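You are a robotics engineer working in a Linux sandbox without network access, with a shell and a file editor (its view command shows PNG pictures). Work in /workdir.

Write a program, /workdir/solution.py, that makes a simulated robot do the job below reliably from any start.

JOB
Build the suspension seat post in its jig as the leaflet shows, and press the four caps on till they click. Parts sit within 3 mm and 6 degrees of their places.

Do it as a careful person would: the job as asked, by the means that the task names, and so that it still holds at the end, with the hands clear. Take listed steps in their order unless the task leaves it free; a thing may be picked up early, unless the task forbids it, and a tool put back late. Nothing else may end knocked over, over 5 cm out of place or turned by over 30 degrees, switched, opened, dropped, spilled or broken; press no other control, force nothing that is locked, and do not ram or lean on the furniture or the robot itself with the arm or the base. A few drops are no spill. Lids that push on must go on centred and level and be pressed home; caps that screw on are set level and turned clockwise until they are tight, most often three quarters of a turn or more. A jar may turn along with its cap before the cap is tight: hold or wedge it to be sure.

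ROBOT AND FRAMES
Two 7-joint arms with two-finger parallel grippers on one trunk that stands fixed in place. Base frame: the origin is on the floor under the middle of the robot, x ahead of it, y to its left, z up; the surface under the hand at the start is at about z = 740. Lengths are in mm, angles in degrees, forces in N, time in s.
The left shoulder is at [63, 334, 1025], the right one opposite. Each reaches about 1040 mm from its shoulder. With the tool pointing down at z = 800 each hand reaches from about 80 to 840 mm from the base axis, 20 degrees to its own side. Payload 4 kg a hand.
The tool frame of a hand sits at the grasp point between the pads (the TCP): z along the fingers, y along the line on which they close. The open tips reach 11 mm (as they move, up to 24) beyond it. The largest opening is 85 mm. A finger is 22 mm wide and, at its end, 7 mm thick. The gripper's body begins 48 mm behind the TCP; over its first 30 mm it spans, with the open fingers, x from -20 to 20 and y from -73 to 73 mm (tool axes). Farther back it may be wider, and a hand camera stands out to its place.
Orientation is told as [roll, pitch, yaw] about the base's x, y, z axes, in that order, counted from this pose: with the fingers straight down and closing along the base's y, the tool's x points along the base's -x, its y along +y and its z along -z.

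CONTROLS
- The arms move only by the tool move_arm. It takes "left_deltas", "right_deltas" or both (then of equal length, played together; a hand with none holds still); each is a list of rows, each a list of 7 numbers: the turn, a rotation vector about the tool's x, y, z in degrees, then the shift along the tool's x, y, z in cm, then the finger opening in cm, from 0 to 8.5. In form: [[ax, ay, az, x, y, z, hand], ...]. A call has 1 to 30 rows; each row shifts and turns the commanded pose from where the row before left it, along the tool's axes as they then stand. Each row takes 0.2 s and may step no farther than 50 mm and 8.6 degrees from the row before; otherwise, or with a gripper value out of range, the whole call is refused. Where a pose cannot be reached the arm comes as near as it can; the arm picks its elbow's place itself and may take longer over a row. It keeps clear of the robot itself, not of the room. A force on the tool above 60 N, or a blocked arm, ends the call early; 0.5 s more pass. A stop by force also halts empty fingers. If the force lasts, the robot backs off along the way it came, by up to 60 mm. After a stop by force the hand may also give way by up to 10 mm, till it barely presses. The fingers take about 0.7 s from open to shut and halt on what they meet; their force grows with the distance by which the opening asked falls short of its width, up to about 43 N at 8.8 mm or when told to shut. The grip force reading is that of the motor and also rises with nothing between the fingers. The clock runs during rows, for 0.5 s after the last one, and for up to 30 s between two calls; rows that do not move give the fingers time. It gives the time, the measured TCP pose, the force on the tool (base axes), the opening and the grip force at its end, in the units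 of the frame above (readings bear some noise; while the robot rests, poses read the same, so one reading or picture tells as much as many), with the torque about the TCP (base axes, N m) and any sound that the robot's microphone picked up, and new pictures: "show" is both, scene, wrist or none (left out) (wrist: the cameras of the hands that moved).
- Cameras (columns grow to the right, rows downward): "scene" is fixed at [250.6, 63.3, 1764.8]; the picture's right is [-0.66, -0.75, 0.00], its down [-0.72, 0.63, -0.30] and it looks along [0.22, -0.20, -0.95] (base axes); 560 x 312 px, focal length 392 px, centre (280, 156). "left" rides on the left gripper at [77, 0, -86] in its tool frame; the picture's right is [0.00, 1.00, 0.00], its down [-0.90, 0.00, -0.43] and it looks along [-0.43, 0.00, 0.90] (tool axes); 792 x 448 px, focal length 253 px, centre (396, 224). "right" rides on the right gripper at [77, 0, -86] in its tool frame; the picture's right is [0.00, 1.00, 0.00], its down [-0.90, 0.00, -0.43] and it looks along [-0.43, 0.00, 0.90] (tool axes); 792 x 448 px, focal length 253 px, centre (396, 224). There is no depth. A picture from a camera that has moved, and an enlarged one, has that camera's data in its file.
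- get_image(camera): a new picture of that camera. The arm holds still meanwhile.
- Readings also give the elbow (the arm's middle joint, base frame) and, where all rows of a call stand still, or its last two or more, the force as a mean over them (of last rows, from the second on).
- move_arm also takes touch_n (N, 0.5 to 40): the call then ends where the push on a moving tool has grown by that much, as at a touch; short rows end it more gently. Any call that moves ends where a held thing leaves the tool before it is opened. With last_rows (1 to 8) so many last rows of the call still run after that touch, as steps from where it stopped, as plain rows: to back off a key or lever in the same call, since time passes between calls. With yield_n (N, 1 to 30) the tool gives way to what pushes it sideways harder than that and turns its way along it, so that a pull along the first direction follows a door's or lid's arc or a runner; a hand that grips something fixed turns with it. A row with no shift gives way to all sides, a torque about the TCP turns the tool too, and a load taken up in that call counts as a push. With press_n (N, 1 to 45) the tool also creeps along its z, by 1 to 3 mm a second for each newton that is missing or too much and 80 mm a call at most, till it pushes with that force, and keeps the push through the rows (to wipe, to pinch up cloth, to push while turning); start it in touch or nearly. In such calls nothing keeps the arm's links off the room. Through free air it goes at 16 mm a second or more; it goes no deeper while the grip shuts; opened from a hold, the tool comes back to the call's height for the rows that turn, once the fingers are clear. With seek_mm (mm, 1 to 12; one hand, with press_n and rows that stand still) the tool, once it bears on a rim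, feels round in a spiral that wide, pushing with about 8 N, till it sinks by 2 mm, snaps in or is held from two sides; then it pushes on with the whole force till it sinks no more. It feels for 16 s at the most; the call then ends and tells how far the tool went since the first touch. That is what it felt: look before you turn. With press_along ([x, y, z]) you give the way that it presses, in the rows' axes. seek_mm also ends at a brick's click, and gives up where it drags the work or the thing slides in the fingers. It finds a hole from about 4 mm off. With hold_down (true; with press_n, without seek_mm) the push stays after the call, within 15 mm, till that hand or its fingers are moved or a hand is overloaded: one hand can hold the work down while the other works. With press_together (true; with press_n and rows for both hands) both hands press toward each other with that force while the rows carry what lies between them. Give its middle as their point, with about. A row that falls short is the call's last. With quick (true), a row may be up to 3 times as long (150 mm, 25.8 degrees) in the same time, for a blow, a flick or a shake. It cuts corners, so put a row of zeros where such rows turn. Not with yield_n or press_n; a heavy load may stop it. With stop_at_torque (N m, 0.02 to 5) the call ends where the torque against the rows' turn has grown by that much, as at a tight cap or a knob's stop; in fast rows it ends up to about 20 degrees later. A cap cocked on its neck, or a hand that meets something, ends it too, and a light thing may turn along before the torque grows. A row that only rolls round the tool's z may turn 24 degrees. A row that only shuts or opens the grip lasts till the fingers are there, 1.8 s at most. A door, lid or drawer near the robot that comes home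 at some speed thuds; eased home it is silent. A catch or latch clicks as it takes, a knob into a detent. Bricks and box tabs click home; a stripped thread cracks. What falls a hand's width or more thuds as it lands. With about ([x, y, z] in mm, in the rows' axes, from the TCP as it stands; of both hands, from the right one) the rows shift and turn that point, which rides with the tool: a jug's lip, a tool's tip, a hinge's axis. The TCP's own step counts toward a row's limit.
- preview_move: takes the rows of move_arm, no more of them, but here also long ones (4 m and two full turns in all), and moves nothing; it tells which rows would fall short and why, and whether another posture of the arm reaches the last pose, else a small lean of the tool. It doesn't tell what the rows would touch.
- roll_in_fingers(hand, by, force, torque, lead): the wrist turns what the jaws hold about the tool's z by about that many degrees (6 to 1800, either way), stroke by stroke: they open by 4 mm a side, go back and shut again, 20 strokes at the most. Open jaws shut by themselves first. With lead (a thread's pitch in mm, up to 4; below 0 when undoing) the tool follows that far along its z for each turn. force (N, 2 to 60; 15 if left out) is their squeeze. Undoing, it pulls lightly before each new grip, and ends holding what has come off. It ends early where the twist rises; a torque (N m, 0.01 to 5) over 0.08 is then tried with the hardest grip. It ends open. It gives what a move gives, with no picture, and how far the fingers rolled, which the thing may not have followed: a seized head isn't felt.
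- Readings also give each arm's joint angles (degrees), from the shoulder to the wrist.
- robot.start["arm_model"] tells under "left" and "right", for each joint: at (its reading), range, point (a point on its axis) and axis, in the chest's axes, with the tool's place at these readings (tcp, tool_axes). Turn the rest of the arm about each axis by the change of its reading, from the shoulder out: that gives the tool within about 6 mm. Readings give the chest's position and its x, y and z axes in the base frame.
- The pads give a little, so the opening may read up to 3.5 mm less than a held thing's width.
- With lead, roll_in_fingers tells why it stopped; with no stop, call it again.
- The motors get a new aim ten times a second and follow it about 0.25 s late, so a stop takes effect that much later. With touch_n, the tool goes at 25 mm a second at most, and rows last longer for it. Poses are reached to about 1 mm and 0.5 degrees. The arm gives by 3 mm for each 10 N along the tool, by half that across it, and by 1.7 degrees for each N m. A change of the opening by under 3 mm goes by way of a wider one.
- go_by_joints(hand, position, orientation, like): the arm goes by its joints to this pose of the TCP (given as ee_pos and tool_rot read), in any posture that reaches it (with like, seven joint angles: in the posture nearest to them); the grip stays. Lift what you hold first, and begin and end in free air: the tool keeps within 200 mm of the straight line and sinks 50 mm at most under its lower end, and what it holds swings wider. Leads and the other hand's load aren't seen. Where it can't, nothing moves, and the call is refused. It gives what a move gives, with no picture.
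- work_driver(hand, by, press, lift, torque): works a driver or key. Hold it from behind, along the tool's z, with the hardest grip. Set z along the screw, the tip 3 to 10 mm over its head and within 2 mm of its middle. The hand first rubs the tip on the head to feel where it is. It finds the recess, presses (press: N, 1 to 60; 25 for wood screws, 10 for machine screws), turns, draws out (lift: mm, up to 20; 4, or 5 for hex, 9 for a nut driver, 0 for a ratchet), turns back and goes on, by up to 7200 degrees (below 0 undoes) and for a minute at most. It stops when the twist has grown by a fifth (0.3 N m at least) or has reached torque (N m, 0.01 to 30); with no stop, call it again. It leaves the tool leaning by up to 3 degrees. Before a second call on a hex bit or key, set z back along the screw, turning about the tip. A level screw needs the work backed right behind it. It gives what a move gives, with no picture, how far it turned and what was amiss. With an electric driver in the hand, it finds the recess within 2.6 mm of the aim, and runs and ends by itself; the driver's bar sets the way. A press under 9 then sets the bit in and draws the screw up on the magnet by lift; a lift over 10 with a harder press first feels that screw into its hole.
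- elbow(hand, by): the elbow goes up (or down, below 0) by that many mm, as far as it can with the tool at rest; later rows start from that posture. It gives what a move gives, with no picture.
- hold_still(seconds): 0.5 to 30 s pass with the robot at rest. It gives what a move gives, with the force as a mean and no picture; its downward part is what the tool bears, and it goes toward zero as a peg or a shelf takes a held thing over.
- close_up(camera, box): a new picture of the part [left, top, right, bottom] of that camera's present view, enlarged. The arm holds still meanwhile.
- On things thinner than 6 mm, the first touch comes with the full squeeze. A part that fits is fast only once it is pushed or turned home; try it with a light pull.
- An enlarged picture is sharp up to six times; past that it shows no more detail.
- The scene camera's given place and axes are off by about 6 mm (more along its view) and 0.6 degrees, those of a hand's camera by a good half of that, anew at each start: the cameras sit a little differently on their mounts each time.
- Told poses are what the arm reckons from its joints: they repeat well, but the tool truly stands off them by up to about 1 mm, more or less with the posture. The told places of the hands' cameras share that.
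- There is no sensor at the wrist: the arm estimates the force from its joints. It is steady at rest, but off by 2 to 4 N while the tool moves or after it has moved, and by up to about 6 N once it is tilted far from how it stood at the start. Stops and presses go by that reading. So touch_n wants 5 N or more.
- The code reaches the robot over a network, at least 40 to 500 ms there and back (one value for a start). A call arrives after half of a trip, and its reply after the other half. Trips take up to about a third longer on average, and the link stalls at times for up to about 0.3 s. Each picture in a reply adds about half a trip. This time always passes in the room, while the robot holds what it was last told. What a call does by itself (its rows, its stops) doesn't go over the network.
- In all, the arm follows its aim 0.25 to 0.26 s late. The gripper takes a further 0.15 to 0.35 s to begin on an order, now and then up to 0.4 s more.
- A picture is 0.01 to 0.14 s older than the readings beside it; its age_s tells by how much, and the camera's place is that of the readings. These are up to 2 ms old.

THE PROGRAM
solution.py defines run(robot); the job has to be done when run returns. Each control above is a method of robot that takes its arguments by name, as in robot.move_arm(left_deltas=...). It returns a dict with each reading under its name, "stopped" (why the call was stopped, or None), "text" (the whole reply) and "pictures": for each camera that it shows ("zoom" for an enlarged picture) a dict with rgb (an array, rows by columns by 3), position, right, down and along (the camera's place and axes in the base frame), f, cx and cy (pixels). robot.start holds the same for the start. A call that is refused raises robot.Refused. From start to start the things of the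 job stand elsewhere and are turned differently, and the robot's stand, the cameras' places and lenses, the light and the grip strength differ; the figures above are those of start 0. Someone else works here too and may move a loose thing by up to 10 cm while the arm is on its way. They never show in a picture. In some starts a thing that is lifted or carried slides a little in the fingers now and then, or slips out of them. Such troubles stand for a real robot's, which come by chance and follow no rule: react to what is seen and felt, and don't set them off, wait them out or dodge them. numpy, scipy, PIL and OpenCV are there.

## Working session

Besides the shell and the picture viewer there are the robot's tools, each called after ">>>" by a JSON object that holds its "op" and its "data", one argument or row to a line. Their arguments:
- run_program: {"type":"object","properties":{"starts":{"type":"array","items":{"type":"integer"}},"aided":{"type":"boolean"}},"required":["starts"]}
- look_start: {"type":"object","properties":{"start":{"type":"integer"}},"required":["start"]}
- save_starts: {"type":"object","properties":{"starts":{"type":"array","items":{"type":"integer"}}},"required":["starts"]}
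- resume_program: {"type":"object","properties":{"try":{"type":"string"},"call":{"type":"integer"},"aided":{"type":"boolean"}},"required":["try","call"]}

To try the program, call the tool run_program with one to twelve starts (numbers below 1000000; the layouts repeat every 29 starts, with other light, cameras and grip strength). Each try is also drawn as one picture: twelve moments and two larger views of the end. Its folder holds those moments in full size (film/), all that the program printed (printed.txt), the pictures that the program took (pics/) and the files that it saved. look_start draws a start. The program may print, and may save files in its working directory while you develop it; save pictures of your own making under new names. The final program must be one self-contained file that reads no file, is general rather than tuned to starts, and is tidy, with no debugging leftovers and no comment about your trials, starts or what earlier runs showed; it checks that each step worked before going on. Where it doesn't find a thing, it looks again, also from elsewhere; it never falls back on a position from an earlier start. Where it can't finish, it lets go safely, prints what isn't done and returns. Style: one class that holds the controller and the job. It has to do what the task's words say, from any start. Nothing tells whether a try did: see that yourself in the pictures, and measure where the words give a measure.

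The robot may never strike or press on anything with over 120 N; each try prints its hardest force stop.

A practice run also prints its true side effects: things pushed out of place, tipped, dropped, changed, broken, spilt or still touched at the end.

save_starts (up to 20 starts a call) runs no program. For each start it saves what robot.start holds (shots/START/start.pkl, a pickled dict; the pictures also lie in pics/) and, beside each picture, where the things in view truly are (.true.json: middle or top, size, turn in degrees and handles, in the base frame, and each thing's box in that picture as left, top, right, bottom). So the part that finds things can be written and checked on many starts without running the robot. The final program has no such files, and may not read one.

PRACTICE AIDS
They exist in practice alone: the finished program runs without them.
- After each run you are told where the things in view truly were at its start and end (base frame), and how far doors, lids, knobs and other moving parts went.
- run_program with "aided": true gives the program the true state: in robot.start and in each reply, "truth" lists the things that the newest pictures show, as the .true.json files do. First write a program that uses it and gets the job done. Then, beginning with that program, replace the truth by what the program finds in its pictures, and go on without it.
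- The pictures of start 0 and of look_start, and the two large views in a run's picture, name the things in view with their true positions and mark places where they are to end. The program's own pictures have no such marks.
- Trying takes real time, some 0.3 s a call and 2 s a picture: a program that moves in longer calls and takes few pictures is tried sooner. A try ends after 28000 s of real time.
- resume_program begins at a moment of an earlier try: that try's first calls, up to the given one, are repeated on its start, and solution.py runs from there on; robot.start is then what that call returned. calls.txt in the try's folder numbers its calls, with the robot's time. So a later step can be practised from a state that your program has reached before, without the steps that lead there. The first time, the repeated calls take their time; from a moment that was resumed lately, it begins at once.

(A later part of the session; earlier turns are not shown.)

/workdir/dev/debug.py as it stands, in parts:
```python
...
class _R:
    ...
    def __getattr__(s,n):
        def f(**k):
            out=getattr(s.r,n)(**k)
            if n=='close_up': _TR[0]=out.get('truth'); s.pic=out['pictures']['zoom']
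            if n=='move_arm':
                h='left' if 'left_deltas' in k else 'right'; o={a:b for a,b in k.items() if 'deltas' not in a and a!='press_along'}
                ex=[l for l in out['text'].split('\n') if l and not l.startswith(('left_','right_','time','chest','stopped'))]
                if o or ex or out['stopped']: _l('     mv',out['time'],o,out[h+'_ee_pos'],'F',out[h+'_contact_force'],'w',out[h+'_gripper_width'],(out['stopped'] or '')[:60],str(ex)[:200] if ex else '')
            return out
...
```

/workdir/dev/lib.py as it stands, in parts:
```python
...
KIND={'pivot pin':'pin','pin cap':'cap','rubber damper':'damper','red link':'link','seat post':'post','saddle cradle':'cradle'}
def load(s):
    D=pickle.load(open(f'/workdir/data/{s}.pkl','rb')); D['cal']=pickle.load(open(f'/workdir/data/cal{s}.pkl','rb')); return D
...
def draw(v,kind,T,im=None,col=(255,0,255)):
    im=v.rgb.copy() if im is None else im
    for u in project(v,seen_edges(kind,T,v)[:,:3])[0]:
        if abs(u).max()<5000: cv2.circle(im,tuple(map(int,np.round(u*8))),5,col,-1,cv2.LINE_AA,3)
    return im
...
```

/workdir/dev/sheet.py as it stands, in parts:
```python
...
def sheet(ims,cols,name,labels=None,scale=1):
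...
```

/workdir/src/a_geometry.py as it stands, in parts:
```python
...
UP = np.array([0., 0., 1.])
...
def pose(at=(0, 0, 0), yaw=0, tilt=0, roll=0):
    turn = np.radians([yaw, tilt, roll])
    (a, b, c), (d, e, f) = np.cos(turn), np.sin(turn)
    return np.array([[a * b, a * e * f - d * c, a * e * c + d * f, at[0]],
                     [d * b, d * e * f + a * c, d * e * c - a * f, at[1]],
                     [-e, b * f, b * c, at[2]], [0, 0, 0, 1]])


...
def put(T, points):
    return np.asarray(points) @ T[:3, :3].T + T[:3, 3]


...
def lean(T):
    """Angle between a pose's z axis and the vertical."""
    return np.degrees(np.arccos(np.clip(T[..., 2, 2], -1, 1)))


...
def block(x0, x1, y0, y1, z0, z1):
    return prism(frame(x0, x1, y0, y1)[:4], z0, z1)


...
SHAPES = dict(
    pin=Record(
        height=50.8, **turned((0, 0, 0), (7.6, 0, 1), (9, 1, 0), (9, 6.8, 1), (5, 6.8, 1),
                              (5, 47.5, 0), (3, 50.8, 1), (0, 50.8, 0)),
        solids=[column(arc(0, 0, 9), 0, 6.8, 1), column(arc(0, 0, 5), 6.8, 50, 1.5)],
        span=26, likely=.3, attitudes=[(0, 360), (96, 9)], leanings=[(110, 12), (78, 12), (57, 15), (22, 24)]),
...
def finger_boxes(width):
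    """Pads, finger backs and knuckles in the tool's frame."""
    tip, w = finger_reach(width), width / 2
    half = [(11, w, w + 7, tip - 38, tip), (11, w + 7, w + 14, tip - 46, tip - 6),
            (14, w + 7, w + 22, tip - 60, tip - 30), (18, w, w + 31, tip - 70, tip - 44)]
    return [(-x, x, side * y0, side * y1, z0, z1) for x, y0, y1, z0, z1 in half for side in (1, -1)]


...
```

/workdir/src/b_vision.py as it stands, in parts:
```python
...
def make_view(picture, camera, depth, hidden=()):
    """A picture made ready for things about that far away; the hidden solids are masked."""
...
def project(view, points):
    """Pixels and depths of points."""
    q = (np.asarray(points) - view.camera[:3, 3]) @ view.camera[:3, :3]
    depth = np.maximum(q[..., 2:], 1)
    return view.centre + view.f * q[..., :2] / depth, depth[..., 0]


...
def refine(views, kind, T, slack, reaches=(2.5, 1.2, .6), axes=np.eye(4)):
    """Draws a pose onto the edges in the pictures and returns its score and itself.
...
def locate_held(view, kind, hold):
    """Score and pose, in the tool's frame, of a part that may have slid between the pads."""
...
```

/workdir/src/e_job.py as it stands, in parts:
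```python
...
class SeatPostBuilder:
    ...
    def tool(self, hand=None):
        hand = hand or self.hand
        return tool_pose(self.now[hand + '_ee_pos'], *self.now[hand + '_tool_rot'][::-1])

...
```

```bash
cd /workdir && cut -c1-400 runs/012_start37/log.txt | grep -v '  mv' | head -60; echo; cut -c1-400 runs/012_start56/log.txt | grep -v '  mv' | head -80
```

```text
cal left 40.9 [ 330.9 -122.2  766. ] [ 0.1 -0.  -0. ]
cal right 74.4 [ 329.9 -121.9  766. ] [-0.1 -0.  -0. ]
stock 74.4 pic 16 cap96[417  12 758]/0 cap94[534 206 758]/0 cap89[246 -66 758]/0 damper77[307 188 764]/0 cap85[521 300 746]/0 cradle92[ 480 -183  774]/0 link86[ 429 -325  764]/0 link85[ 384 -325  764]/0 link81[ 519 -325  766]/15 pin60[ 315 -369  777]/0 link79[ 474 -325  764]/0 pin59[ 230 -307  777]/0 pin57[ 521 -254  777]/0 pin56[ 598 -193  747]/95 post63[481 -91 774]/0
  plan pin [ 315.2 -369.1  752. ] [28.1 -0.   0. ] -> right cost 20 rest False pick [163. -12.   0.] put [-135.  -12.    0.]
  inspect pin pic 16 0.80 [ 315.6 -368.9  752. ] [-42.4  -0.    0. ] ERR [-0.4  0.1 -0.1] tilt 0/0
  plan pin [ 315.6 -368.9  752. ] [ 0. -0.  0.] -> right cost 17 rest False pick [165. -12.   0.] put [-135.  -12.    0.]
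  took 114.9 10.0 [ 6.8  0.  47.9] [180. -12. 180.]
  held pin pic 17 0.62 shift [-0.6  0.1  1.7] turn [-0.1  0.9  0. ] ERR [-1.  -1.2 -2.5] tilt 1/0 prior ERR [-0.4 -0.5 -1. ] tilt 0/0
  held pin pic 18 0.57 shift [ 2.3 -0.  -3.4] turn [ 0.1 -2.5 -0. ] ERR [0.7 0.6 0.6] tilt 3/1 prior ERR [-1.4 -1.5 -2.2] tilt 0/1
DONE step 0 pin 130.2  cpu 44
  seated True pic 19 0.72 ERR [ 0.2 -0.2 -0.1] tilt 0/0
  plan pin [ 230.4 -307.4  752. ] [62.6 -0.   0. ] -> left cost 17 rest False pick [78. -0.  0.] put [90.  0. -0.]
  inspect pin pic 21 0.70 [ 231.9 -307.5  752.9] [-81.7  -0.    0. ] ERR [ 0.9 -0.5  0.8] tilt 0/0
  plan pin [ 231.9 -307.5  752.9] [ 0. -0.  0.] -> left cost 0 rest False pick [150.  -0.   0.] put [165.   0.   0.]
  took 160.2 10.0 [ 0.8  0.  49.1] [180.  -0. 180.]
  held pin pic 22 0.47 shift [ 0.1 -0.1  0.1] turn [ 0.2 -0.3  0. ] ERR [ 1.6 -0.6  0.5] tilt 0/1 prior ERR [ 1.6 -0.6  0.6] tilt 0/1
DONE step 1 pin 169.3  cpu 46
  seated True pic 23 0.74 ERR [ 1.1 -0.5 -0.1] tilt 0/0
  plan pin [ 520.6 -253.5  752. ] [-62.8  -0.    0. ] -> left cost 12 rest False pick [162.  12.   0.] put [150.  12.   0.]
  inspect pin pic 24 0.65 [ 522.2 -253.2  752. ] [53.7 -0.   0. ] ERR [ 1.2 -0.2 -0.1] tilt 0/0
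  plan pin [ 522.2 -253.2  752. ] [ 0. -0.  0.] -> left cost 13 rest False pick [150.  12.   0.] put [150.  12.   0.]
  took 180.6 10.0 [-6.5  0.  48.8] [180.  12. 180.]
  held pin pic 25 0.58 shift [-0.3 -0.  -0.7] turn [-0.   0.2 -0. ] ERR [ 1.6 -0.8 -0.2] tilt 1/0 prior ERR [ 2.  -1.  -0.8] tilt 0/0
DONE step 2 pin 189.4  cpu 47
  seated True pic 26 0.75 ERR [ 0.8  0.1 -0.1] tilt 0/0
  plan pin [ 573.  -196.4  750.1] [-173.1   84.   180. ] -> None
  inspect pin pic 28 0.75 [ 574.2 -196.1  749.9] [-172.9   84.   180. ] ERR [ 1.3 -0.  -0.2] tilt 96/96
  plan pin [ 574.2 -196.1  749.9] [-172.9   84.   180. ] -> None
  plan pin [ 574.2 -196.1  749.9] [-172.9   84.   180. ] -> None
  inspect pin pic 30 0.76 [ 574.4 -196.1  750.2] [-172.9   84.   180. ] ERR [1.5 0.  0.1] tilt 96/96
  plan pin [ 574.4 -196.1  750.2] [-172.9   84.   180. ] -> None
  plan pin [ 574.4 -196.1  750.2] [-172.9   84.   180. ] -> None
  inspect pin pic 32 0.76 [ 574.4 -196.5  750.2] [-172.9   84.   180. ] ERR [ 1.5 -0.4  0. ] tilt 96/96
  plan pin [ 574.4 -196.5  750.2] [-172.9   84.   180. ] -> None
  plan pin [ 574.4 -196.5  750.2] [-172.9   84.   180. ] -> None
  inspect pin pic 34 0.59 [ 574.3 -196.2  751.3] [-173.2   84.   180. ] ERR [ 1.4 -0.2  1.1] tilt 96/96
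  plan pin [ 574.3 -196.2  751.3] [-173.2   84.   180. ] -> None
  plan pin [ 574.3 -196.2  751.3] [-173.2   84.   180. ] -> None
  inspect pin pic 36 0.71 [ 574.5 -196.3  750.5] [-173.   84.  180.] ERR [ 1.5 -0.2  0.3] tilt 96/96
  plan pin [ 574.5 -196.3  750.5] [-173.   84.  180.] -> None
  plan pin [ 574.5 -196.3  750.5] [-173.   84.  180.] -> None
  inspect pin pic 38 0.77 [ 574.4 -196.2  750.7] [-172.9   84.   180. ] ERR [ 1.4 -0.1  0.6] tilt 96/96
  plan pin [ 574.4 -196.2  750.7] [-172.9   84.   180. ] -> None
  plan pin [ 574.4 -196.2  750.7] [-172.9   84.   180. ] -> None
  inspect pin pic 40 0.75 [ 574.5 -196.3  750.6] [-172.9   84.   180. ] ERR [ 1.6 -0.2  0.4] tilt 96/96
  plan pin [ 574.5 -196.3  750.6] [-172.9   84.   180. ] -> None
  plan pin [ 574.5 -196.3  750.6] [-172.9   84.   180. ] -> None
  inspect pin pic 42 0.76 [ 574.4 -196.2  750.1] [-173.   84.  180.] ERR [ 1.4 -0.1 -0. ] tilt 96/96
  plan pin [ 574.4 -196.2  750.1] [-173.   84.  180.] -> None
  plan pin [ 574.4 -196.2  750.1] [-173.   84.  180.] -> None
  inspect pin pic 44 0.76 [ 574.5 -196.2  751. ] [-173.   84.  180.] ERR [ 1.6 -0.1  0.8] tilt 96/96
  plan pin [ 574.5 -196.2  751. ] [-173.   84.  180.] -> None
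  plan pin [ 574.5 -196.2  751. ] [-173.   84.  180.] -> None
  inspect pin pic 46 0.75 [ 574.6 -196.2  749.2] [-172.9   84.   180. ] ERR [ 1.7 -0.  -1. ] tilt 96/96
  plan pin [ 574.6 -196.2  749.2] [-172.9   84.   180. ] -> None

cal left 43.3 [379.2 -22.4 766. ] [ 0.2  0.  -0. ]
cal right 79.1 [380.1 -21.8 766. ] [ 0.1 -0.  -0. ]
stock 79.1 pic 16 cap97[364 343 758]/0 cap96[370 426 746]/0 cap96[635 288 746]/0 cap93[525 350 758]/0 damper78[321 283 764]/0 cradle89[530 -82 774]/0 link83[ 435 -225  764]/0 link80[ 480 -225  764]/0 pin58[ 376 -248  777]/0 link77[ 569 -224  767]/14 link72[ 525 -225  764]/0 pin49[ 648 -271  765]/0 post60[529  10 774]/0 pin38[573 -38 777]/0
  plan pin [ 376.1 -248.   752. ] [63.4 -0.   0. ] -> left cost 15 rest False pick [48. -0.  0.] put [60.  0.  0.]
  inspect pin pic 16 0.71 [ 375.5 -247.9  752.1] [-46.6  -0.    0. ] ERR [-0.5  0.1 -0. ] tilt 0/0
  plan pin [ 375.5 -247.9  752.1] [ 0. -0.  0.] -> left cost 0 rest False pick [60. -0.  0.] put [75.  0.  0.]
  took 128.8 10.0 [-1.   0.  49.2] [180.  -0. 180.]
  held pin pic 17 0.47 shift [ 0.4 -0.3 -0.2] turn [-0.  -0.3 -0. ] ERR [-0.1 -0.1 -0.2] tilt 0/0 prior ERR [-0.3  0.3 -0.4] tilt 0/0
DONE step 0 pin 138.2  cpu 28
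  seated True pic 18 0.75 ERR [-0.7 -0.9 -0.1] tilt 0/0
  plan pin [ 648.3 -271.5  740. ] [145.4  -0.    0. ] -> right cost 15 rest False pick [-110.   -0.    0.] put [-75.  -0.   0.]
  inspect pin pic 19 0.73 [ 648.2 -271.7  740. ] [151.1  -0.    0. ] ERR [ 0.2  0.3 -0.1] tilt 0/0
  plan pin [ 648.2 -271.7  740. ] [ 0. -0.  0.] -> right cost 0 rest False pick [-105.   -0.    0.] put [-60.  -0.  -0.]
  took 161.6 10.0 [-0.4  0.  49.3] [180.  -0. 180.]
  held pin pic 20 0.54 shift [ 0.  -0.  -0.1] turn [-0.2 -0.  -0. ] ERR [0.3 0.8 0.2] tilt 0/0 prior ERR [0.3 0.7 0.1] tilt 0/0
DONE step 1 pin 172.7  cpu 29
  seated True pic 21 0.61 ERR [ 0.2 -0.1 -0.1] tilt 0/0
  plan pin [573.5 -38.  752. ] [138.8  -0.    0. ] -> left cost 15 rest False pick [79. -0.  0.] put [60.  0.  0.]
  inspect pin pic 22 0.76 [573.1 -39.6 752.1] [-18.2  -0.    0. ] ERR [-0.9 -0.6 -0. ] tilt 0/0
  plan pin [573.1 -39.6 752.1] [ 0. -0.  0.] -> left cost 0 rest False pick [75. -0.  0.] put [60.  0.  0.]
  took 198.8 10.0 [ 0.7  0.  49.2] [180.  -0. 180.]
  held pin pic 23 0.50 shift [-1.4 -0.4  1.2] turn [ 0.   0.9 -0. ] ERR [ 0.6  0.2 -1.7] tilt 1/0 prior ERR [-0.4 -0.8 -0.5] tilt 0/0
DONE step 2 pin 209.6  cpu 30
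  seated True pic 24 0.67 ERR [-0.8 -0.2 -0.1] tilt 0/0
stock 225.6 pic 28 cap97[364 343 758]/0 cap96[370 426 746]/0 cap96[635 288 746]/0 cap93[525 350 758]/0 damper78[321 283 764]/0 cradle89[530 -82 774]/0 link83[ 435 -225  764]/0 link80[ 480 -225  764]/0 link77[ 569 -224  767]/14 link72[ 525 -225  764]/0 post60[529  10 774]/0
stock 244.8 pic 31 cap97[364 343 758]/0 cap96[370 426 746]/0 cap96[635 288 746]/0 cap93[525 350 758]/0 damper78[321 283 764]/0 cradle89[530 -82 774]/0 link83[ 435 -225  764]/0 link80[ 480 -225  764]/0 link77[ 569 -224  767]/14 link72[ 525 -225  764]/0 post60[529  10 774]/0 pin30[ 555 -357  766]/77
  plan pin [ 530.1 -358.   760.8] [ 1.8 77.7  0. ] -> right cost 117 rest True pick [-178.  -24.    0.] put [-90.  54.   0.]
  !! inspect 259.5 the pin is not where it was seen
stock 272.2 pic 35 cap97[364 343 758]/0 cap96[370 426 746]/0 cap96[635 288 746]/0 cap93[525 350 758]/0 damper78[321 283 764]/0 cradle89[530 -82 774]/0 link83[ 435 -225  764]/0 link80[ 480 -225  764]/0 link77[ 569 -224  767]/14 link72[ 525 -225  764]/0 post60[529  10 774]/0 pin35[ 598 -342  759]/95
  plan pin [ 597.9 -367.2  762.1] [-90.7  84.  180. ] -> right cost 150 rest True pick [89. 42.  0.] put [ 90. -54.   0.]
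  inspect pin pic 36 0.35 [ 609.7 -354.7  754.9] [  0.1  89.2 180. ] ERR [ 269.3 -199.8  -22.9] tilt 91/0
  plan pin [ 609.7 -354.7  754.9] [  0.1  89.2 180. ] -> None
  plan pin [ 609.7 -354.7  754.9] [  0.1  89.2 180. ] -> None
  !! inspect 295.1 the pin is not where it was seen
stock 303.5 pic 41 cap97[364 343 758]/0 cap96[370 426 746]/0 cap96[635 288 746]/0 cap93[525 350 758]/0 damper78[321 283 764]/0 cradle89[530 -82 774]/0 link83[ 435 -225  764]/0 link80[ 480 -225  764]/0 link77[ 569 -224  767]/14 link72[ 525 -225  764]/0 post60[529  10 774]/0 pin37[ 600 -332  771]/66
  plan pin [ 599.6 -308.7  760.5] [-89.1  66.4   0. ] -> right cost 36 rest False pick [ 91. -54.   0.] put [150.  12.   0.]
  !! inspect 317.7 the pin is not where it was seen
stock 327.1 pic 45 cap97[364 343 758]/0 cap96[370 426 746]/0 cap96[635 288 746]/0 cap93[525 350 758]/0 damper78[321 283 764]/0 cradle89[530 -82 774]/0 link83[ 435 -225  764]/0 link80[ 480 -225  764]/0 link77[ 569 -224  767]/14 link72[ 525 -225  764]/0 post60[529  10 774]/0 pin36[ 741 -204  747]/96
  plan pin [ 716.4 -207.7  750.1] [-171.1   84.   180. ] -> None
  !! reach 340.5 the arm does not reach its aim
  !! inspect 340.5 the arm does not reach its aim
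  plan pin [ 716.4 -207.7  750.1] [-171.1   84.   180. ] -> None
  !! inspect 352.5 the pin is not where it was seen
stock 363.3 pic 50 cap97[364 343 758]/0 cap96[370 426 746]/0 cap96[635 288 746]/0 cap93[525 350 758]/0 damper78[321 283 764]/0 cradle89[530 -82 774]/0 link83[ 435 -225  764]/0 link80[ 480 -225  764]/0 link77[ 569 -224  767]/14 link72[ 525 -225  764]/0 post60[529  10 774]/0 pin36[ 850 -173  747]/95
  plan pin [ 852.1 -198.1  750.1] [-85.5  84.  180. ] -> None
  !! reach 377.8 the arm does not reach its aim
  !! inspect 377.8 the arm does not reach its aim
  plan pin [ 852.1 -198.1  750.1] [-85.5  84.  180. ] -> None
  !! reach 384.4 the arm does not reach its aim
  !! inspect 384.4 the arm does not reach its aim
  plan pin [ 852.1 -198.1  750.1] [-85.5  84.  180. ] -> None
  !! reach 391.3 the arm does not reach its aim
  !! inspect 391.3 the arm does not reach its aim
  plan pin [ 852.1 -198.1  750.1] [-85.5  84.  180. ] -> None
  !! reach 398.4 the arm does not reach its aim
  !! inspect 398.4 the arm does not reach its aim
```

```bash
cd /workdir && sed -i "s/'time','chest','stopped'))/'time','chest','stopped','left joints','right joints'))/" dev/debug.py && sed -e 's/\["[a-z]* joints allow[^"]*"\]//; s/"[a-z]* joints allow[^"]*"//' runs/012_start1/log.txt | grep -v 'mv [0-9.]* {} .* w [0-9.]* *$' | awk '/DONE step 3 /{f=1} f' | awk '/stock 690/{exit} {print}' | cut -c1-220 | grep -v "^  plan" | tail -75; grep '^stock 90' runs/012_start1/log.txt
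```

```text
  seated True pic 35 0.66 ERR [-0.  -0.9 -1. ] tilt 0/0
  inspect post pic 36 0.88 [530.3 109.1 761.4] [-0.3 -0.   0. ] ERR [ 0.8 -0.4  0.4] tilt 0/0
     mv 323.6 {'touch_n': 8} [530.8, 193.9, 790.0] F [2.4, -0.2, -0.1] w 40.5  
  took 325.1 27.2 [84.8 -0.  29.1] [-90.  -0. 180.]
  held post pic 37 0.88 shift [ 0.1 -0.4 -0.8] turn [-0.   0.6 -0. ] ERR [ 0.4 -0.4 -1.1] tilt 1/0 prior ERR [ 0.1 -0.2 -0.5] tilt 0/0
     mv 335.8 {'touch_n': 7} [365.5, 194.8, 800.8] F [1.1, 0.3, -1.7] w 27.2 stopped in row 17 (left hand): the force on the tool changed 
DONE step 6 post 337.4  cpu 54
  seated True pic 38 0.80 ERR [ 0.3 -0.7 -1. ] tilt 0/0
  inspect cradle pic 39 0.93 [529.9  16.9 761.4] [180.   -0.1  -0. ] ERR [-0.1  0.4  0.4] tilt 0/0
     mv 351.5 {'touch_n': 8} [547.5, 9.1, 794.0] F [0.4, 0.1, 0.7] w 52.0  
  took 353.8 38.8 [-17.5  -7.5  32.6] [180.  -0. 180.]
  held cradle pic 40 0.92 shift [-0.3 -0.4  0. ] turn [-0.3 -0.2 -0. ] ERR [-0.8  0.8 -0.6] tilt 1/0 prior ERR [-0.5  0.3 -0.6] tilt 0/0
     mv 363.4 {'touch_n': 7} [412.9, 38.4, 803.9] F [-1.1, -1.4, -0.1] w 38.8 stopped in row 17 (left hand): the force on the tool changed 
DONE step 7 cradle 365.0  cpu 55
  seated True pic 41 0.80 ERR [-1.3 -0.1 -1. ] tilt 0/0
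  inspect damper pic 42 0.91 [540.9 498.1 739.6] [162.7  -0.    0. ] ERR [-0.1  0.1 -0.6] tilt 0/0
     mv 383.6 {'touch_n': 8} [540.9, 497.9, 769.8] F [0.1, 1.0, 0.2] w 51.3  
  took 385.9 38.1 [ 0.2  0.  30.6] [180.  -0. 180.]
  held damper pic 43 0.84 shift [ 0.  -0.2 -1.1] turn [-0.3  0.   0. ] ERR [ 0.5 -0.1  0.9] tilt 0/0 prior ERR [ 0.2 -0.1 -0.2] tilt 0/0
     mv 400.4 {'touch_n': 7} [379.8, 78.6, 801.5] F [0.6, -0.2, 1.4] w 38.1 stopped in row 12 (left hand): the force on the tool changed 
DONE step 8 damper 402.2  cpu 60
  seated True pic 44 0.77 ERR [-0.  -0.9 -0.2] tilt 0/0
  inspect link pic 45 0.80 [ 570.1 -124.6  761.4] [-0.2  0.   0.1] ERR [0.1 0.4 0.4] tilt 0/0
     mv 416.9 {'touch_n': 8} [570.4, -124.6, 785.2] F [1.1, -0.8, -0.3] w 33.3  
  took 418.6 19.7 [-0.1  0.  24.8] [-90.  -0. 180.]
  held link pic 46 0.80 shift [ 1.1 -0.3 -0.9] turn [ 0.  -1.1  0.3] ERR [-0.  -0.7  0.7] tilt 1/1 prior ERR [-0.7  0.1 -0.3] tilt 0/1
     mv 428.7 {'touch_n': 7} [355.9, 79.2, 820.9] F [0.2, -1.2, 0.2] w 19.7 stopped in row 9 (left hand): the force on the tool changed  
DONE step 9 link 430.6  cpu 61
  seated True pic 47 0.66 ERR [-0.  -0.9 -1. ] tilt 0/0
  inspect link pic 48 0.72 [ 525.  -124.9  761.3] [-0.2  0.   0.1] ERR [-0.   0.1  0.3] tilt 0/0
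     mv 443.6 {'touch_n': 8} [525.2, -125.3, 786.1] F [0.5, 0.3, 0.0] w 33.3  
  took 445.2 19.7 [-0.5  0.  25.6] [-90.  -0. 180.]
  held link pic 49 0.81 shift [ 0.5 -0.3 -0.6] turn [-0.  -1.1 -0. ] ERR [ 1.1 -0.1  0.9] tilt 1/1 prior ERR [0.6 0.2 0.3] tilt 0/1
     mv 455.8 {'touch_n': 7} [404.2, 78.2, 821.7] F [-0.5, 0.1, -1.8] w 19.7 stopped in row 8 (left hand): the force on the tool changed  
DONE step 10 link 457.4  cpu 62
  seated True pic 50 0.66 ERR [-0.   0.1 -1. ] tilt 0/0
  inspect cap pic 51 0.97 [319.4 508.6 740. ] [-128.3   -0.     0. ] ERR [ 0.4  0.6 -0.2] tilt 0/0
     mv 475.5 {'touch_n': 8} [324.1, 508.3, 766.0] F [0.1, -0.6, 0.7] w 31.3  
  took 477.0 17.7 [ 1.   0.  26.4] [180. -12. 180.]
  held cap pic 52 0.78 shift [ 1.2 -0.2 -1.9] turn [ 0.   0.2 -0. ] ERR [ 0.9 -0.6  0.4] tilt 0/1 prior ERR [-0.   0.7 -1.2] tilt 0/1
     mv 488.6 {'touch_n': 7} [343.3, 106.3, 827.9] F [0.7, -2.0, 1.1] w 17.7 stopped in row 7 (left hand): the force on the tool changed  [, 'heard: snap']
     mv 490.6 {'press_n': 25} [344.0, 105.9, 827.5] F [-1.5, 0.4, 24.6] w 17.7  
DONE step 11 cap 492.6 click cpu 66
  seated True pic 53 0.84 ERR [ 0.2 -0.2 -0.2] tilt 0/0
  inspect cap pic 55 0.93 [405.7 450.  752.2] [179.8  -0.    0. ] ERR [-0.3 -0.  -0. ] tilt 0/0
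     mv 515.5 {'touch_n': 8} [406.7, 452.4, 778.6] F [-0.2, -0.3, 0.7] w 31.6  
  took 517.1 18.0 [ 0.1  0.  26.6] [180.  -6. 180.]
  held cap pic 56 0.71 shift [ 0.5 -0.2 -6.9] turn [ 0.  -9.5 -0. ] ERR [ 0.6 -0.4 -0.1] tilt 10/5 prior ERR [-0.7 -0.5 -6.9] tilt 0/5
     mv 527.5 {'touch_n': 7} [388.7, 110.4, 825.7] F [1.3, -1.2, 1.1] w 17.7 stopped in row 6 (left hand): the force on the tool changed  
     mv 529.4 {'press_n': 25} [389.3, 109.9, 825.4] F [-4.8, 4.4, 25.4] w 17.7  
  held cap pic 57 0.63 shift [ 0.4 -0.  -0.6] turn [-0.  0. -0.] ERR [1.1 0.1 1.4] tilt 0/5 prior ERR [0.7 0.  0.7] tilt 0/5
     mv 538.3 {'touch_n': 7} [388.6, 109.5, 825.7] F [1.0, -0.2, 1.3] w 17.7 stopped in row 5 (left hand): the force on the tool changed  
     mv 555.9 {'press_n': 12, 'seek_mm': 4} [388.9, 108.5, 825.6] F [1.9, 0.6, 4.7] w 17.7  [, 'the left tool went since the first touch: [0.1, -1.1, 0.2]']
  held cap pic 58 0.62 shift [ 0.8 -0.  -1. ] turn [ 0.  -1.3 -0. ] ERR [1.4 0.1 1.9] tilt 1/5 prior ERR [0.6 0.1 0.9] tilt 0/5
     mv 564.8 {'touch_n': 7} [387.8, 109.0, 825.8] F [0.2, 0.2, -0.5] w 17.7 stopped in row 5 (left hand): the force on the tool changed  
     mv 582.2 {'press_n': 12, 'seek_mm': 4} [388.4, 105.6, 826.4] F [0.7, 7.4, 6.2] w 17.7  [, 'the left tool went since the first touch: [0.4, -3.1, 0.8]']
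  !! insert 583.8 the cap does not go into its place
  inspect cap pic 60 0.78 [586.2 406.2 753.1] [81. -0.  0.] ERR [0.2 0.2 0.9] tilt 0/0
     mv 605.2 {'touch_n': 8} [585.8, 405.5, 779.7] F [-0.2, -0.7, 0.6] w 31.3  
  took 607.0 17.7 [ 0.1  0.  27. ] [180.  -0. 180.]
  held cap pic 61 0.73 shift [ 1.4 -0.2 -2. ] turn [  0.  -10.1   0. ] ERR [ 0.8 -1.7  1.5] tilt 10/1 prior ERR [-0.1 -0.5 -0.5] tilt 0/1
     mv 617.4 {'touch_n': 7} [387.3, 113.0, 830.3] F [-0.4, -0.6, 1.9] w 17.7 stopped in row 6 (left hand): the force on the tool changed  
     mv 619.4 {'press_n': 25} [388.3, 112.1, 828.3] F [-2.8, 0.5, 23.6] w 17.7  [, 'heard: snap']
DONE step 12 cap 621.8 click cpu 75
  !! reach 623.0 the arm does not reach its aim
  !! is_seated 623.0 the arm does not reach its aim
  inspect cap pic 63 0.96 [293.3 114.2 752.3] [151.3  -0.    0. ] ERR [0.3 0.2 0.1] tilt 0/0
     mv 660.3 {'touch_n': 8} [293.4, 114.5, 778.5] F [-2.5, -0.1, 0.5] w 30.9  
  took 662.1 17.7 [ 0.1  0.  26.1] [180.  -0. 180.]
  held cap pic 64 0.76 shift [ 2.8 -0.1 -3.8] turn [ -0.  -16.8  -0. ] ERR [-1.3  2.   2.3] tilt 17/0 prior ERR [ 0.7  0.  -1.5] tilt 0/0
     mv 671.0 {'touch_n': 7} [376.8, 41.0, 828.4] F [-1.5, 0.0, 0.5] w 17.7 stopped in row 5 (right hand): the force on the tool changed 
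     mv 672.9 {'press_n': 25} [377.3, 43.1, 825.5] F [-4.5, -3.4, 23.4] w 18.0  [, 'heard: snap']
DONE step 13 cap 675.4 click cpu 82
  !! reach 676.5 the arm does not reach its aim
  !! is_seated 676.5 the arm does not reach its aim
stock 90.8 pic 16 cap97[320 508 746]/0 cap97[406 450 758]/0 cap92[586 405 758]/0 cradle93[530  18 774]/0 damper72[541 498 752]/0 pin66[ 363 -211  777]/0 cap77[293 115 758]/0 link84[ 435 -124  764]/0 link83[ 480 -124  764]/0 pin62[ 348 -132  777]/0 link81[ 569 -124  767]/14 link76[ 525 -124  764]/0 pin55[487  57 777]/0 pin53[ 298 -127  786]/0 post62[530 110 774]/0
```

```bash
cd /workdir/dev && cat sheet.py && cat >> lib.py <<'EOF'
def views(run):
    V=pickle.load(open(glob.glob(f'/workdir/runs/{run}*/views.pkl')[0] if '_' not in run else f'/workdir/runs/{run}/views.pkl','rb')); return V
def vw(r,depth=None):
    p=dict(r['pic']); p['rgb']=cv2.imdecode(p['jpg'],1)
    q=put(inv(r['camera']),r['at'])
    v=make_view(p,r['camera'].copy(),depth or q[2],[put(r['tool'],block(*b)) for b in finger_boxes(r['width'])]); v.hand=r['hand']; v.tool=r['tool']; return v
def show(run,ns,out='/tmp/s.png',cols=2,crop=None,over=True):
    V=views(run); ims=[]
    for n in ns:
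        v=vw(V[n]); im=v.rgb.copy()
        if over:
            for k,T in V[n]['fits']: im=draw(v,k,T,im)
        if crop:
            c=project(v,V[n]['at'])[0].astype(int); c=np.clip(c,[crop,crop],v.size-crop); im=im[c[1]-crop:c[1]+crop,c[0]-crop:c[0]+crop].copy()
        cv2.putText(im,str(n),(5,20),0,.7,(255,255,0),2); ims.append(im)
    while len(ims)%cols: ims.append(0*ims[0])
    h=max(i.shape[0] for i in ims); w=max(i.shape[1] for i in ims)
    ims=[np.pad(i,((0,h-i.shape[0]),(0,w-i.shape[1]),(0,0))) for i in ims]
    cv2.imwrite(out,np.vstack([np.hstack(ims[i:i+cols]) for i in range(0,len(ims),cols)])[...,::-1])
EOF
python -c "
from lib import *
show('012_start1',[52,56,57,61,64,17],cols=3,crop=200)
V=views('012_start1'); print(vw(V[52]).size, V[52]['truth'][0])"
```

```text
import pickle,numpy as np,cv2,sys
from PIL import Image
def sheet(ims,cols,name,labels=None,scale=1):
    h=max(i.shape[0] for i in ims); w=max(i.shape[1] for i in ims)
    rows=(len(ims)+cols-1)//cols
    M=np.zeros((rows*h,cols*w,3),np.uint8)
    for k,i in enumerate(ims):
        i=np.ascontiguousarray(i).copy()
        if i.ndim==2: i=np.dstack([i]*3)
        if labels: cv2.putText(i,str(labels[k]),(4,18),0,0.6,(0,0,0),3);cv2.putText(i,str(labels[k]),(4,18),0,0.6,(255,255,0),1)
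        M[k//cols*h:k//cols*h+i.shape[0],k%cols*w:k%cols*w+i.shape[1]]=i
    if scale!=1: M=cv2.resize(M,None,fx=scale,fy=scale,interpolation=cv2.INTER_AREA)
    Image.fromarray(M).save(name)
if __name__=='__main__':
    D=[pickle.load(open(f'shots/{s}/start.pkl','rb')) for s in range(32)]
    sheet([d['pictures']['scene']['rgb'] for d in D[:16]],4,'pics/sc_a.png',list(range(16)))
    sheet([d['pictures']['scene']['rgb'] for d in D[16:]],4,'pics/sc_b.png',list(range(16,32)))
    for n,a in enumerate(range(0,32,8)):
        sheet([d['pictures'][c]['rgb'][:330] for d in D[a:a+8] for c in ('right','left')],2,f'pics/w_{n}.png',[f'{s}{c}' for s in range(a,a+8) for c in 'RL'])
[792 448] {'name': 'pivot pin', 'centre': [389.0, 110.0, 784.0], 'size': [18.0, 18.0, 51.0], 'yaw': 97.0, 'tilt': 0, 'foot_top_z': [759.0, 810.0]}
```

View /tmp/s.png

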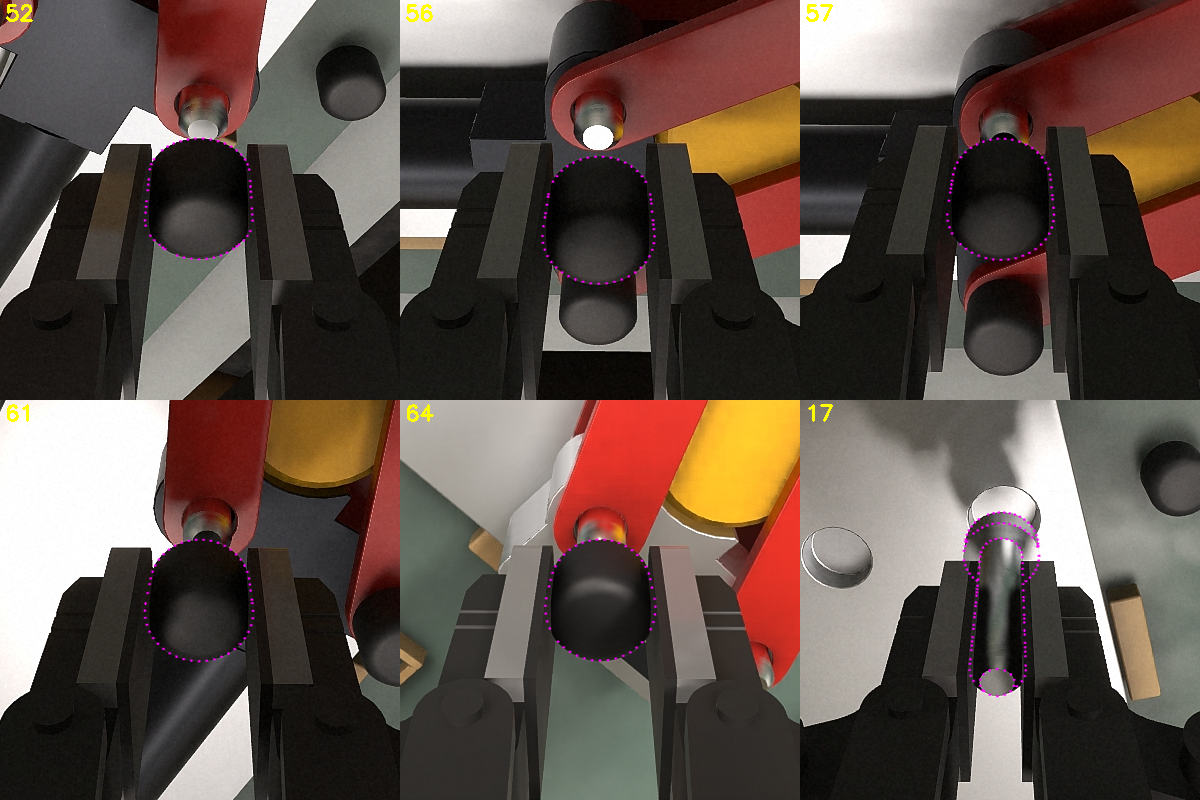

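```bash
cd /workdir/dev && python -c "
from lib import *
V=views('012_start56')
ims=[]
for n,r in enumerate(V[:32]):
    v=vw(r); p,d=project(v,np.array([315,-155,777.]))
    if (p>10).all() and (p<v.size-10).all():
        T=pose((315,-155,752)); s=refine([v],'pin',T,(2,2,.4,.1,.1,.01))[0]
        c=np.clip(p.astype(int),70,v.size-70); im=cv2.resize(v.rgb[c[1]-70:c[1]+70,c[0]-70:c[0]+70],None,fx=2,fy=2); ims.append((im,'%d %.2f'%(n,s)))
sheet([i for i,_ in ims],4,'/tmp/s.png',[l for _,l in ims])"
```

```text
(no output)
```

View /tmp/s.png

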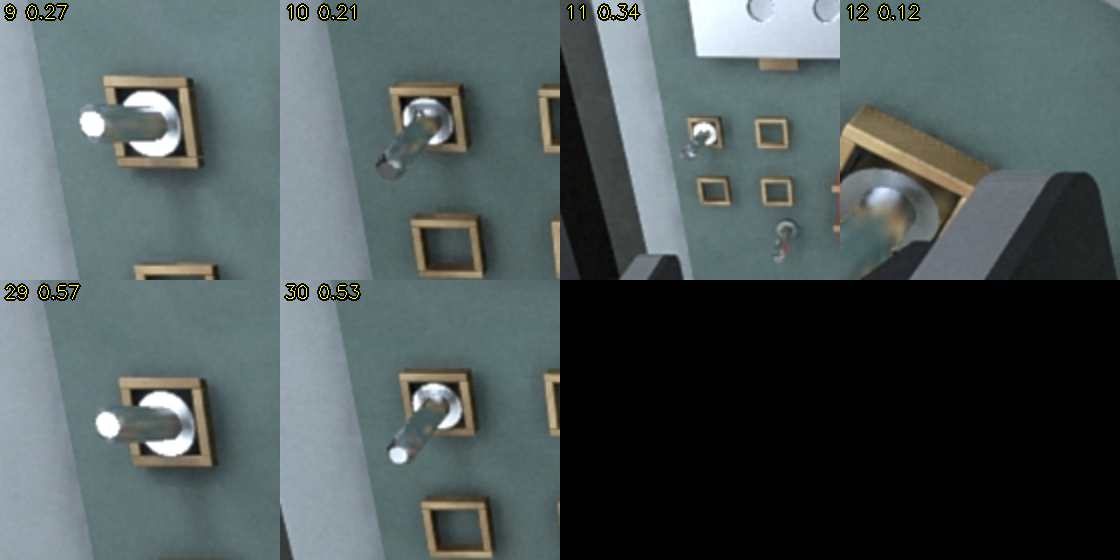

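```bash
cd /workdir/dev && cat > h1.py <<'EOF'
from lib import *
def err(kind,T,tr):
    c=put(T,{'post':[0,115.5,12.5],'cradle':[0,6.5,12.5]}.get(kind,UP*SHAPES[kind].height/2))
    L=[(norm(c-t['centre']),t) for t in tr if KIND.get(t['name'])==kind]
    d,t=min(L,key=lambda r:r[0]); return c-t['centre']-[0,0,.5],t['tilt']
for run in sys.argv[1:]:
  for n,r in enumerate(views(run)):
    if 'hold' not in r: continue
    v=vw(r); kind=r['fits'][-1][0]; hold=r['hold']
    s0,T0=refine([v],kind,v.tool@hold,(.6,.3,.12,.15,.15,.3),(1.5,.7),v.tool)
    s1,h1=locate_held(v,kind,hold); T1=v.tool@h1
    e=lambda T:(v.tool[:3,:3].T@err(kind,T,r['truth'])[0]).round(1)
    print(run[-2:],n,kind,'%.2f %.2f'%(s0,s1),'prior',e(v.tool@hold),'firm',e(T0),'loose',e(T1),'tilt %.0f/%d'%(lean(T1),err(kind,T1,r['truth'])[1]))
EOF
python h1.py 012_start1 012_start29 012_start37 012_start56
```

```text
t1 17 pin 0.51 0.52 prior [-0.4 -0.2  0.4] firm [-0.4 -0.4  0.4] loose [-0.3 -0.5  0.2] tilt 0/0
t1 21 pin 0.47 0.51 prior [-0.3  0.2 -1.1] firm [ 0.  -0.  -1.1] loose [ 0.1 -0.  -1. ] tilt 1/0
t1 24 pin 0.49 0.49 prior [-0.4  0.7  0.1] firm [-0.3  0.6  0.1] loose [-0.2  0.6 -0. ] tilt 1/1
t1 28 pin 0.51 0.57 prior [ 0.2  0.2 -0.3] firm [ 0.3 -0.  -0.2] loose [-1.  -0.1  2.1] tilt 1/0
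t1 31 link 0.80 0.82 prior [-0.1  0.2  0.2] firm [-0.2 -0.1  0.1] loose [ 0.  -0.1 -0.2] tilt 1/0
t1 34 link 0.79 0.85 prior [ 0.7 -0.1 -0. ] firm [ 0.4 -0.4 -0.1] loose [ 0.8 -0.4 -0.6] tilt 0/1
t1 37 post 0.83 0.88 prior [ 0.2 -0.1  0.5] firm [ 0.3 -0.4  0.4] loose [ 0.4 -0.4  1.1] tilt 1/0
t1 40 cradle 0.91 0.92 prior [-0.4 -0.3  0.6] firm [-0.7 -0.8  0.6] loose [-0.8 -0.8  0.6] tilt 1/0
t1 43 damper 0.76 0.84 prior [ 0.1 -0.2  0.2] firm [-0.5 -0.5  0.1] loose [ 0.1 -0.5 -0.8] tilt 0/0
t1 46 link 0.65 0.80 prior [-0.4  0.6  0.3] firm [-0.6  0.3  0.2] loose [ 0.6  0.3 -0.7] tilt 1/1
t1 49 link 0.63 0.81 prior [ 0.1 -0.6 -0.3] firm [ 0.  -0.9 -0.4] loose [ 0.5 -1.  -0.9] tilt 1/1
t1 52 cap 0.69 0.78 prior [-0.3 -0.3  1.3] firm [-0.4 -0.5  1.3] loose [ 0.9 -0.5 -0.6] tilt 0/1
t1 56 cap 0.04 0.71 prior [0.1 0.6 7. ] firm [0.1 0.6 7. ] loose [0.6 0.4 0.1] tilt 10/5
t1 57 cap 0.60 0.63 prior [ 0.8 -0.  -0.7] firm [ 0.8 -0.1 -0.7] loose [ 1.2 -0.1 -1.3] tilt 0/5
t1 58 cap 0.62 0.62 prior [ 0.7 -0.1 -0.8] firm [ 0.7 -0.1 -0.8] loose [ 1.5 -0.1 -1.8] tilt 1/5
t1 61 cap 0.65 0.73 prior [0.4 0.4 0.5] firm [0.1 0.2 0.5] loose [ 1.8  0.1 -1.5] tilt 10/1
t1 64 cap 0.72 0.76 prior [-0.4  0.5  1.5] firm [-0.7  0.5  1.5] loose [ 2.4  0.5 -2.3] tilt 17/0
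29 17 pin 0.49 0.50 prior [-0.3  0.1  0.4] firm [-0.2  0.3  0.4] loose [-0.   0.3  0.3] tilt 0/0
29 20 pin 0.52 0.56 prior [-0.1  0.2  0.8] firm [0.3 0.3 0.8] loose [0.4 0.3 0.9] tilt 0/0
29 23 pin 0.58 0.57 prior [-0.8  0.3 -0.5] firm [-0.7  0.3 -0.5] loose [-0.6  0.4 -0.6] tilt 1/0
29 26 pin 0.58 0.58 prior [-1.1 -0.   0.3] firm [-0.4  0.1  0.3] loose [-0.4  0.1  0.4] tilt 0/0
29 29 link 0.80 0.83 prior [-0.3  0.1 -0.3] firm [ 0.1  0.2 -0.3] loose [ 0.4  0.2 -0.7] tilt 0/0
29 32 link 0.72 0.83 prior [-0.4 -0.2 -0.1] firm [-0.  -0.1 -0.1] loose [ 0.2 -0.1  0.4] tilt 1/0
29 35 post 0.88 0.91 prior [ 0.6 -0.6 -0.1] firm [ 0.5 -0.7 -0.1] loose [ 0.7 -0.7  2.2] tilt 1/1
29 38 cradle 0.91 0.94 prior [ 0.4 -0.6  1. ] firm [-0.6 -0.6  0.9] loose [-0.5 -0.7  0.7] tilt 1/0
29 42 damper 0.92 0.97 prior [-0.   0.1 -0.2] firm [-0.3  0.3 -0.3] loose [-0.   0.3 -0.8] tilt 1/0
29 44 damper 0.79 0.83 prior [ 0.4 -0.3  0.5] firm [ 0.2 -0.1  0.5] loose [ 0.5 -0.1 -0. ] tilt 1/1
29 45 damper 0.83 0.84 prior [ 0.6 -0.2 -0.2] firm [ 0.5 -0.2 -0.2] loose [ 0.4 -0.2  0. ] tilt 0/0
29 48 link 0.80 0.79 prior [ 0.7 -0.5  0.6] firm [ 0.9 -0.2  0.6] loose [ 0.8 -0.2  0.8] tilt 0/0
29 51 link 0.83 0.84 prior [ 0.  -0.4 -0.3] firm [ 0.4 -0.1 -0.3] loose [ 0.2 -0.1  0.1] tilt 0/1
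29 54 cap 0.73 0.78 prior [-0.2 -0.5  1.2] firm [-0.6 -0.3  1.2] loose [-0.2 -0.3  0.5] tilt 0/1
29 57 cap 0.59 0.71 prior [ 0.  -0.3  0.9] firm [-0.2 -0.2  0.9] loose [ 1.5 -0.1 -1.1] tilt 10/0
29 60 cap 0.81 0.85 prior [-0.8  0.7  0.7] firm [-0.6  0.8  0.8] loose [ 0.3  0.9 -0.4] tilt 1/0
29 64 cap 0.65 0.66 prior [-2.1 -0.1 -0.8] firm [-1.  -0.1 -0.7] loose [-1.3 -0.1 -0.3] tilt 90/89
29 67 cap 0.84 0.87 prior [-0.3  0.2  1.4] firm [-1.8  0.1  1.4] loose [-3.6  0.1  3.9] tilt 4/0
29 69 cap 0.68 0.76 prior [-0.5 -0.2  1.2] firm [-1.1 -0.3  1.1] loose [ 0.2 -0.4 -0.3] tilt 8/1
37 17 pin 0.59 0.62 prior [-0.4  0.   1.1] firm [0.  0.1 1.1] loose [-1.   0.1  2.8] tilt 1/0
37 18 pin 0.55 0.57 prior [-1.5  0.   2.6] firm [-1.5  0.   2.6] loose [ 0.8  0.  -0.8] tilt 3/1
37 22 pin 0.46 0.47 prior [ 1.7  0.2 -0.6] firm [ 1.7  0.1 -0.6] loose [ 1.7  0.2 -0.5] tilt 0/1
37 25 pin 0.56 0.58 prior [ 2.  -0.1  1.3] firm [ 1.3 -0.1  1.3] loose [ 1.7 -0.1  0.6] tilt 1/0
56 17 pin 0.47 0.47 prior [-0.2  0.4  0.4] firm [-0.   0.1  0.4] loose [0.1 0.1 0.2] tilt 0/0
56 20 pin 0.53 0.54 prior [ 0.5  0.6 -0.1] firm [ 0.5  0.6 -0.2] loose [ 0.5  0.6 -0.2] tilt 0/0
56 23 pin 0.48 0.50 prior [ 0.9 -0.1  0.5] firm [ 0.5 -0.3  0.5] loose [-0.5 -0.5  1.7] tilt 1/0
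```

```bash
cd /workdir/dev && cat q3.py par.sh; cat q6.py | head -40
```

```text
from lib import *
import sys
for s in map(int,sys.argv[1:]):
    D=load(s); J=D['cal']['right'][1]; TR=truth_list(D)
    fixed=[put(J,b) for b in SLABS+FIXTURES]; ground=widen(height_map(fixed),-2)
    ws=[view(D,k) for k in ('wideleft','wideright')]
    for v in ws: register(v,D['cal'][v.hand][1])
    sc,L=max((fit_leaflet(v,J) for v in ws),key=lambda r:r[0])
    parts=[]; t=time.time(); ims=[]
    for k in ('tileleft0','tileleft1','tileright0','tileright1'):
        v=view(D,k); J=D['cal'][v.hand][1]
        register(v,D['cal'][v.hand][1]); L=refine([v],'leaflet',L,(3,3,.3,.1,.1,.5),(6,3,2))[1]; known=solids('leaflet',L)+[b for p in parts if p.kind not in ROUND for b in solids(p.kind,p.pose)]
        new=search(v,{k:n-sum(p.kind==k and k not in ROUND for p in parts) for k,n in dict(post=1,cradle=1,link=4,damper=1,pin=4,cap=4).items()},J,ground,known)
        parts=merge(parts,new); im=v.rgb.copy()
        for p in new: draw(v,p.kind,p.pose,im)
        draw(v,'leaflet',L,im,(0,255,0)); ims.append(im)
    sheet(ims,2,f'../pics/s{s}.png')
    out=[];used=set()
    for p in parts:
        m=middle(p.kind,p.pose); d=[norm(m-c) if k==p.kind else 99 for k,c,_ in TR]; i=int(np.argmin(d))
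        if d[i]<15:
            used.add(i); dt=lean(p.pose)-TR[i][2]
            if p.kind=='damper': dt=min(abs(dt),abs(180-lean(p.pose)-TR[i][2]))
            out.append('%s%d%s%s'%(p.kind[:2],p.score*100,' E%.0f'%d[i] if d[i]>3 else '',' T%d/%d'%(lean(p.pose),TR[i][2]) if abs(dt)>8 else ''))
        else: out.append('F:%s%d'%(p.kind,p.score*100))
    out+=['MISS:%s/%d'%TR[i][::2] for i in range(len(TR)) if i not in used]
    fp=sorted([int(o[5:]) for o in out if o.startswith('F:pin')])[::-1]; out=[o for o in out if not o.startswith('F:pin')]+['FP',str(fp)]
    print(s,'leaf %.2f'%sc,'%.0fs'%(time.time()-t),' '.join(out),flush=True)
export OMP_NUM_THREADS=1 OPENCV_FOR_THREADS_NUM=1; python -c "import lib"; sed -i 's/^open(.\/workdir\/dev\/sol.py.,.w.).write(src)/if open("\/workdir\/dev\/sol.py").read()!=src: open("\/workdir\/dev\/sol.py","w").write(src)/' lib.py
(python $1 9 20 29 33 37 40 41 > /tmp/a.txt 2>&1 &  python $1 43 45 51 52 53 54 57 > /tmp/b.txt 2>&1; wait); cat /tmp/a.txt /tmp/b.txt
from lib import *
import g1
D=load(54)
rng=np.random.default_rng(0)
for h in ('left','right'):
    K=g1.Kin(D['start'],h)
    for i in range(7):
        T=tool_pose((rng.uniform(250,650),rng.uniform(-300,300),800),rng.uniform(-180,180),rng.choice([0,30,-45]))
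        q,m=K.ik(T); q2,m2=joints(h,T); print(h[0],q.round(),round(m),q2.round(),round(m2))
for s in (54,51,20,40):
    D=load(s); J=D['cal']['left'][1]; t=time.time()
    ws=[view(D,k) for k in ('wideleft','wideright')]
    for v in ws: register(v,D['cal'][v.hand][1])
    sc,L=find_leaflet(ws,J); print(s,sc,(inv(J)@L)[:3,3],angles(L)[0],time.time()-t)
for k in GRIPS: t=time.time(); print(k,len(holds(k)[0]),time.time()-t,len(finger_cloud(20,33)),len(HAND_SKIN))
```

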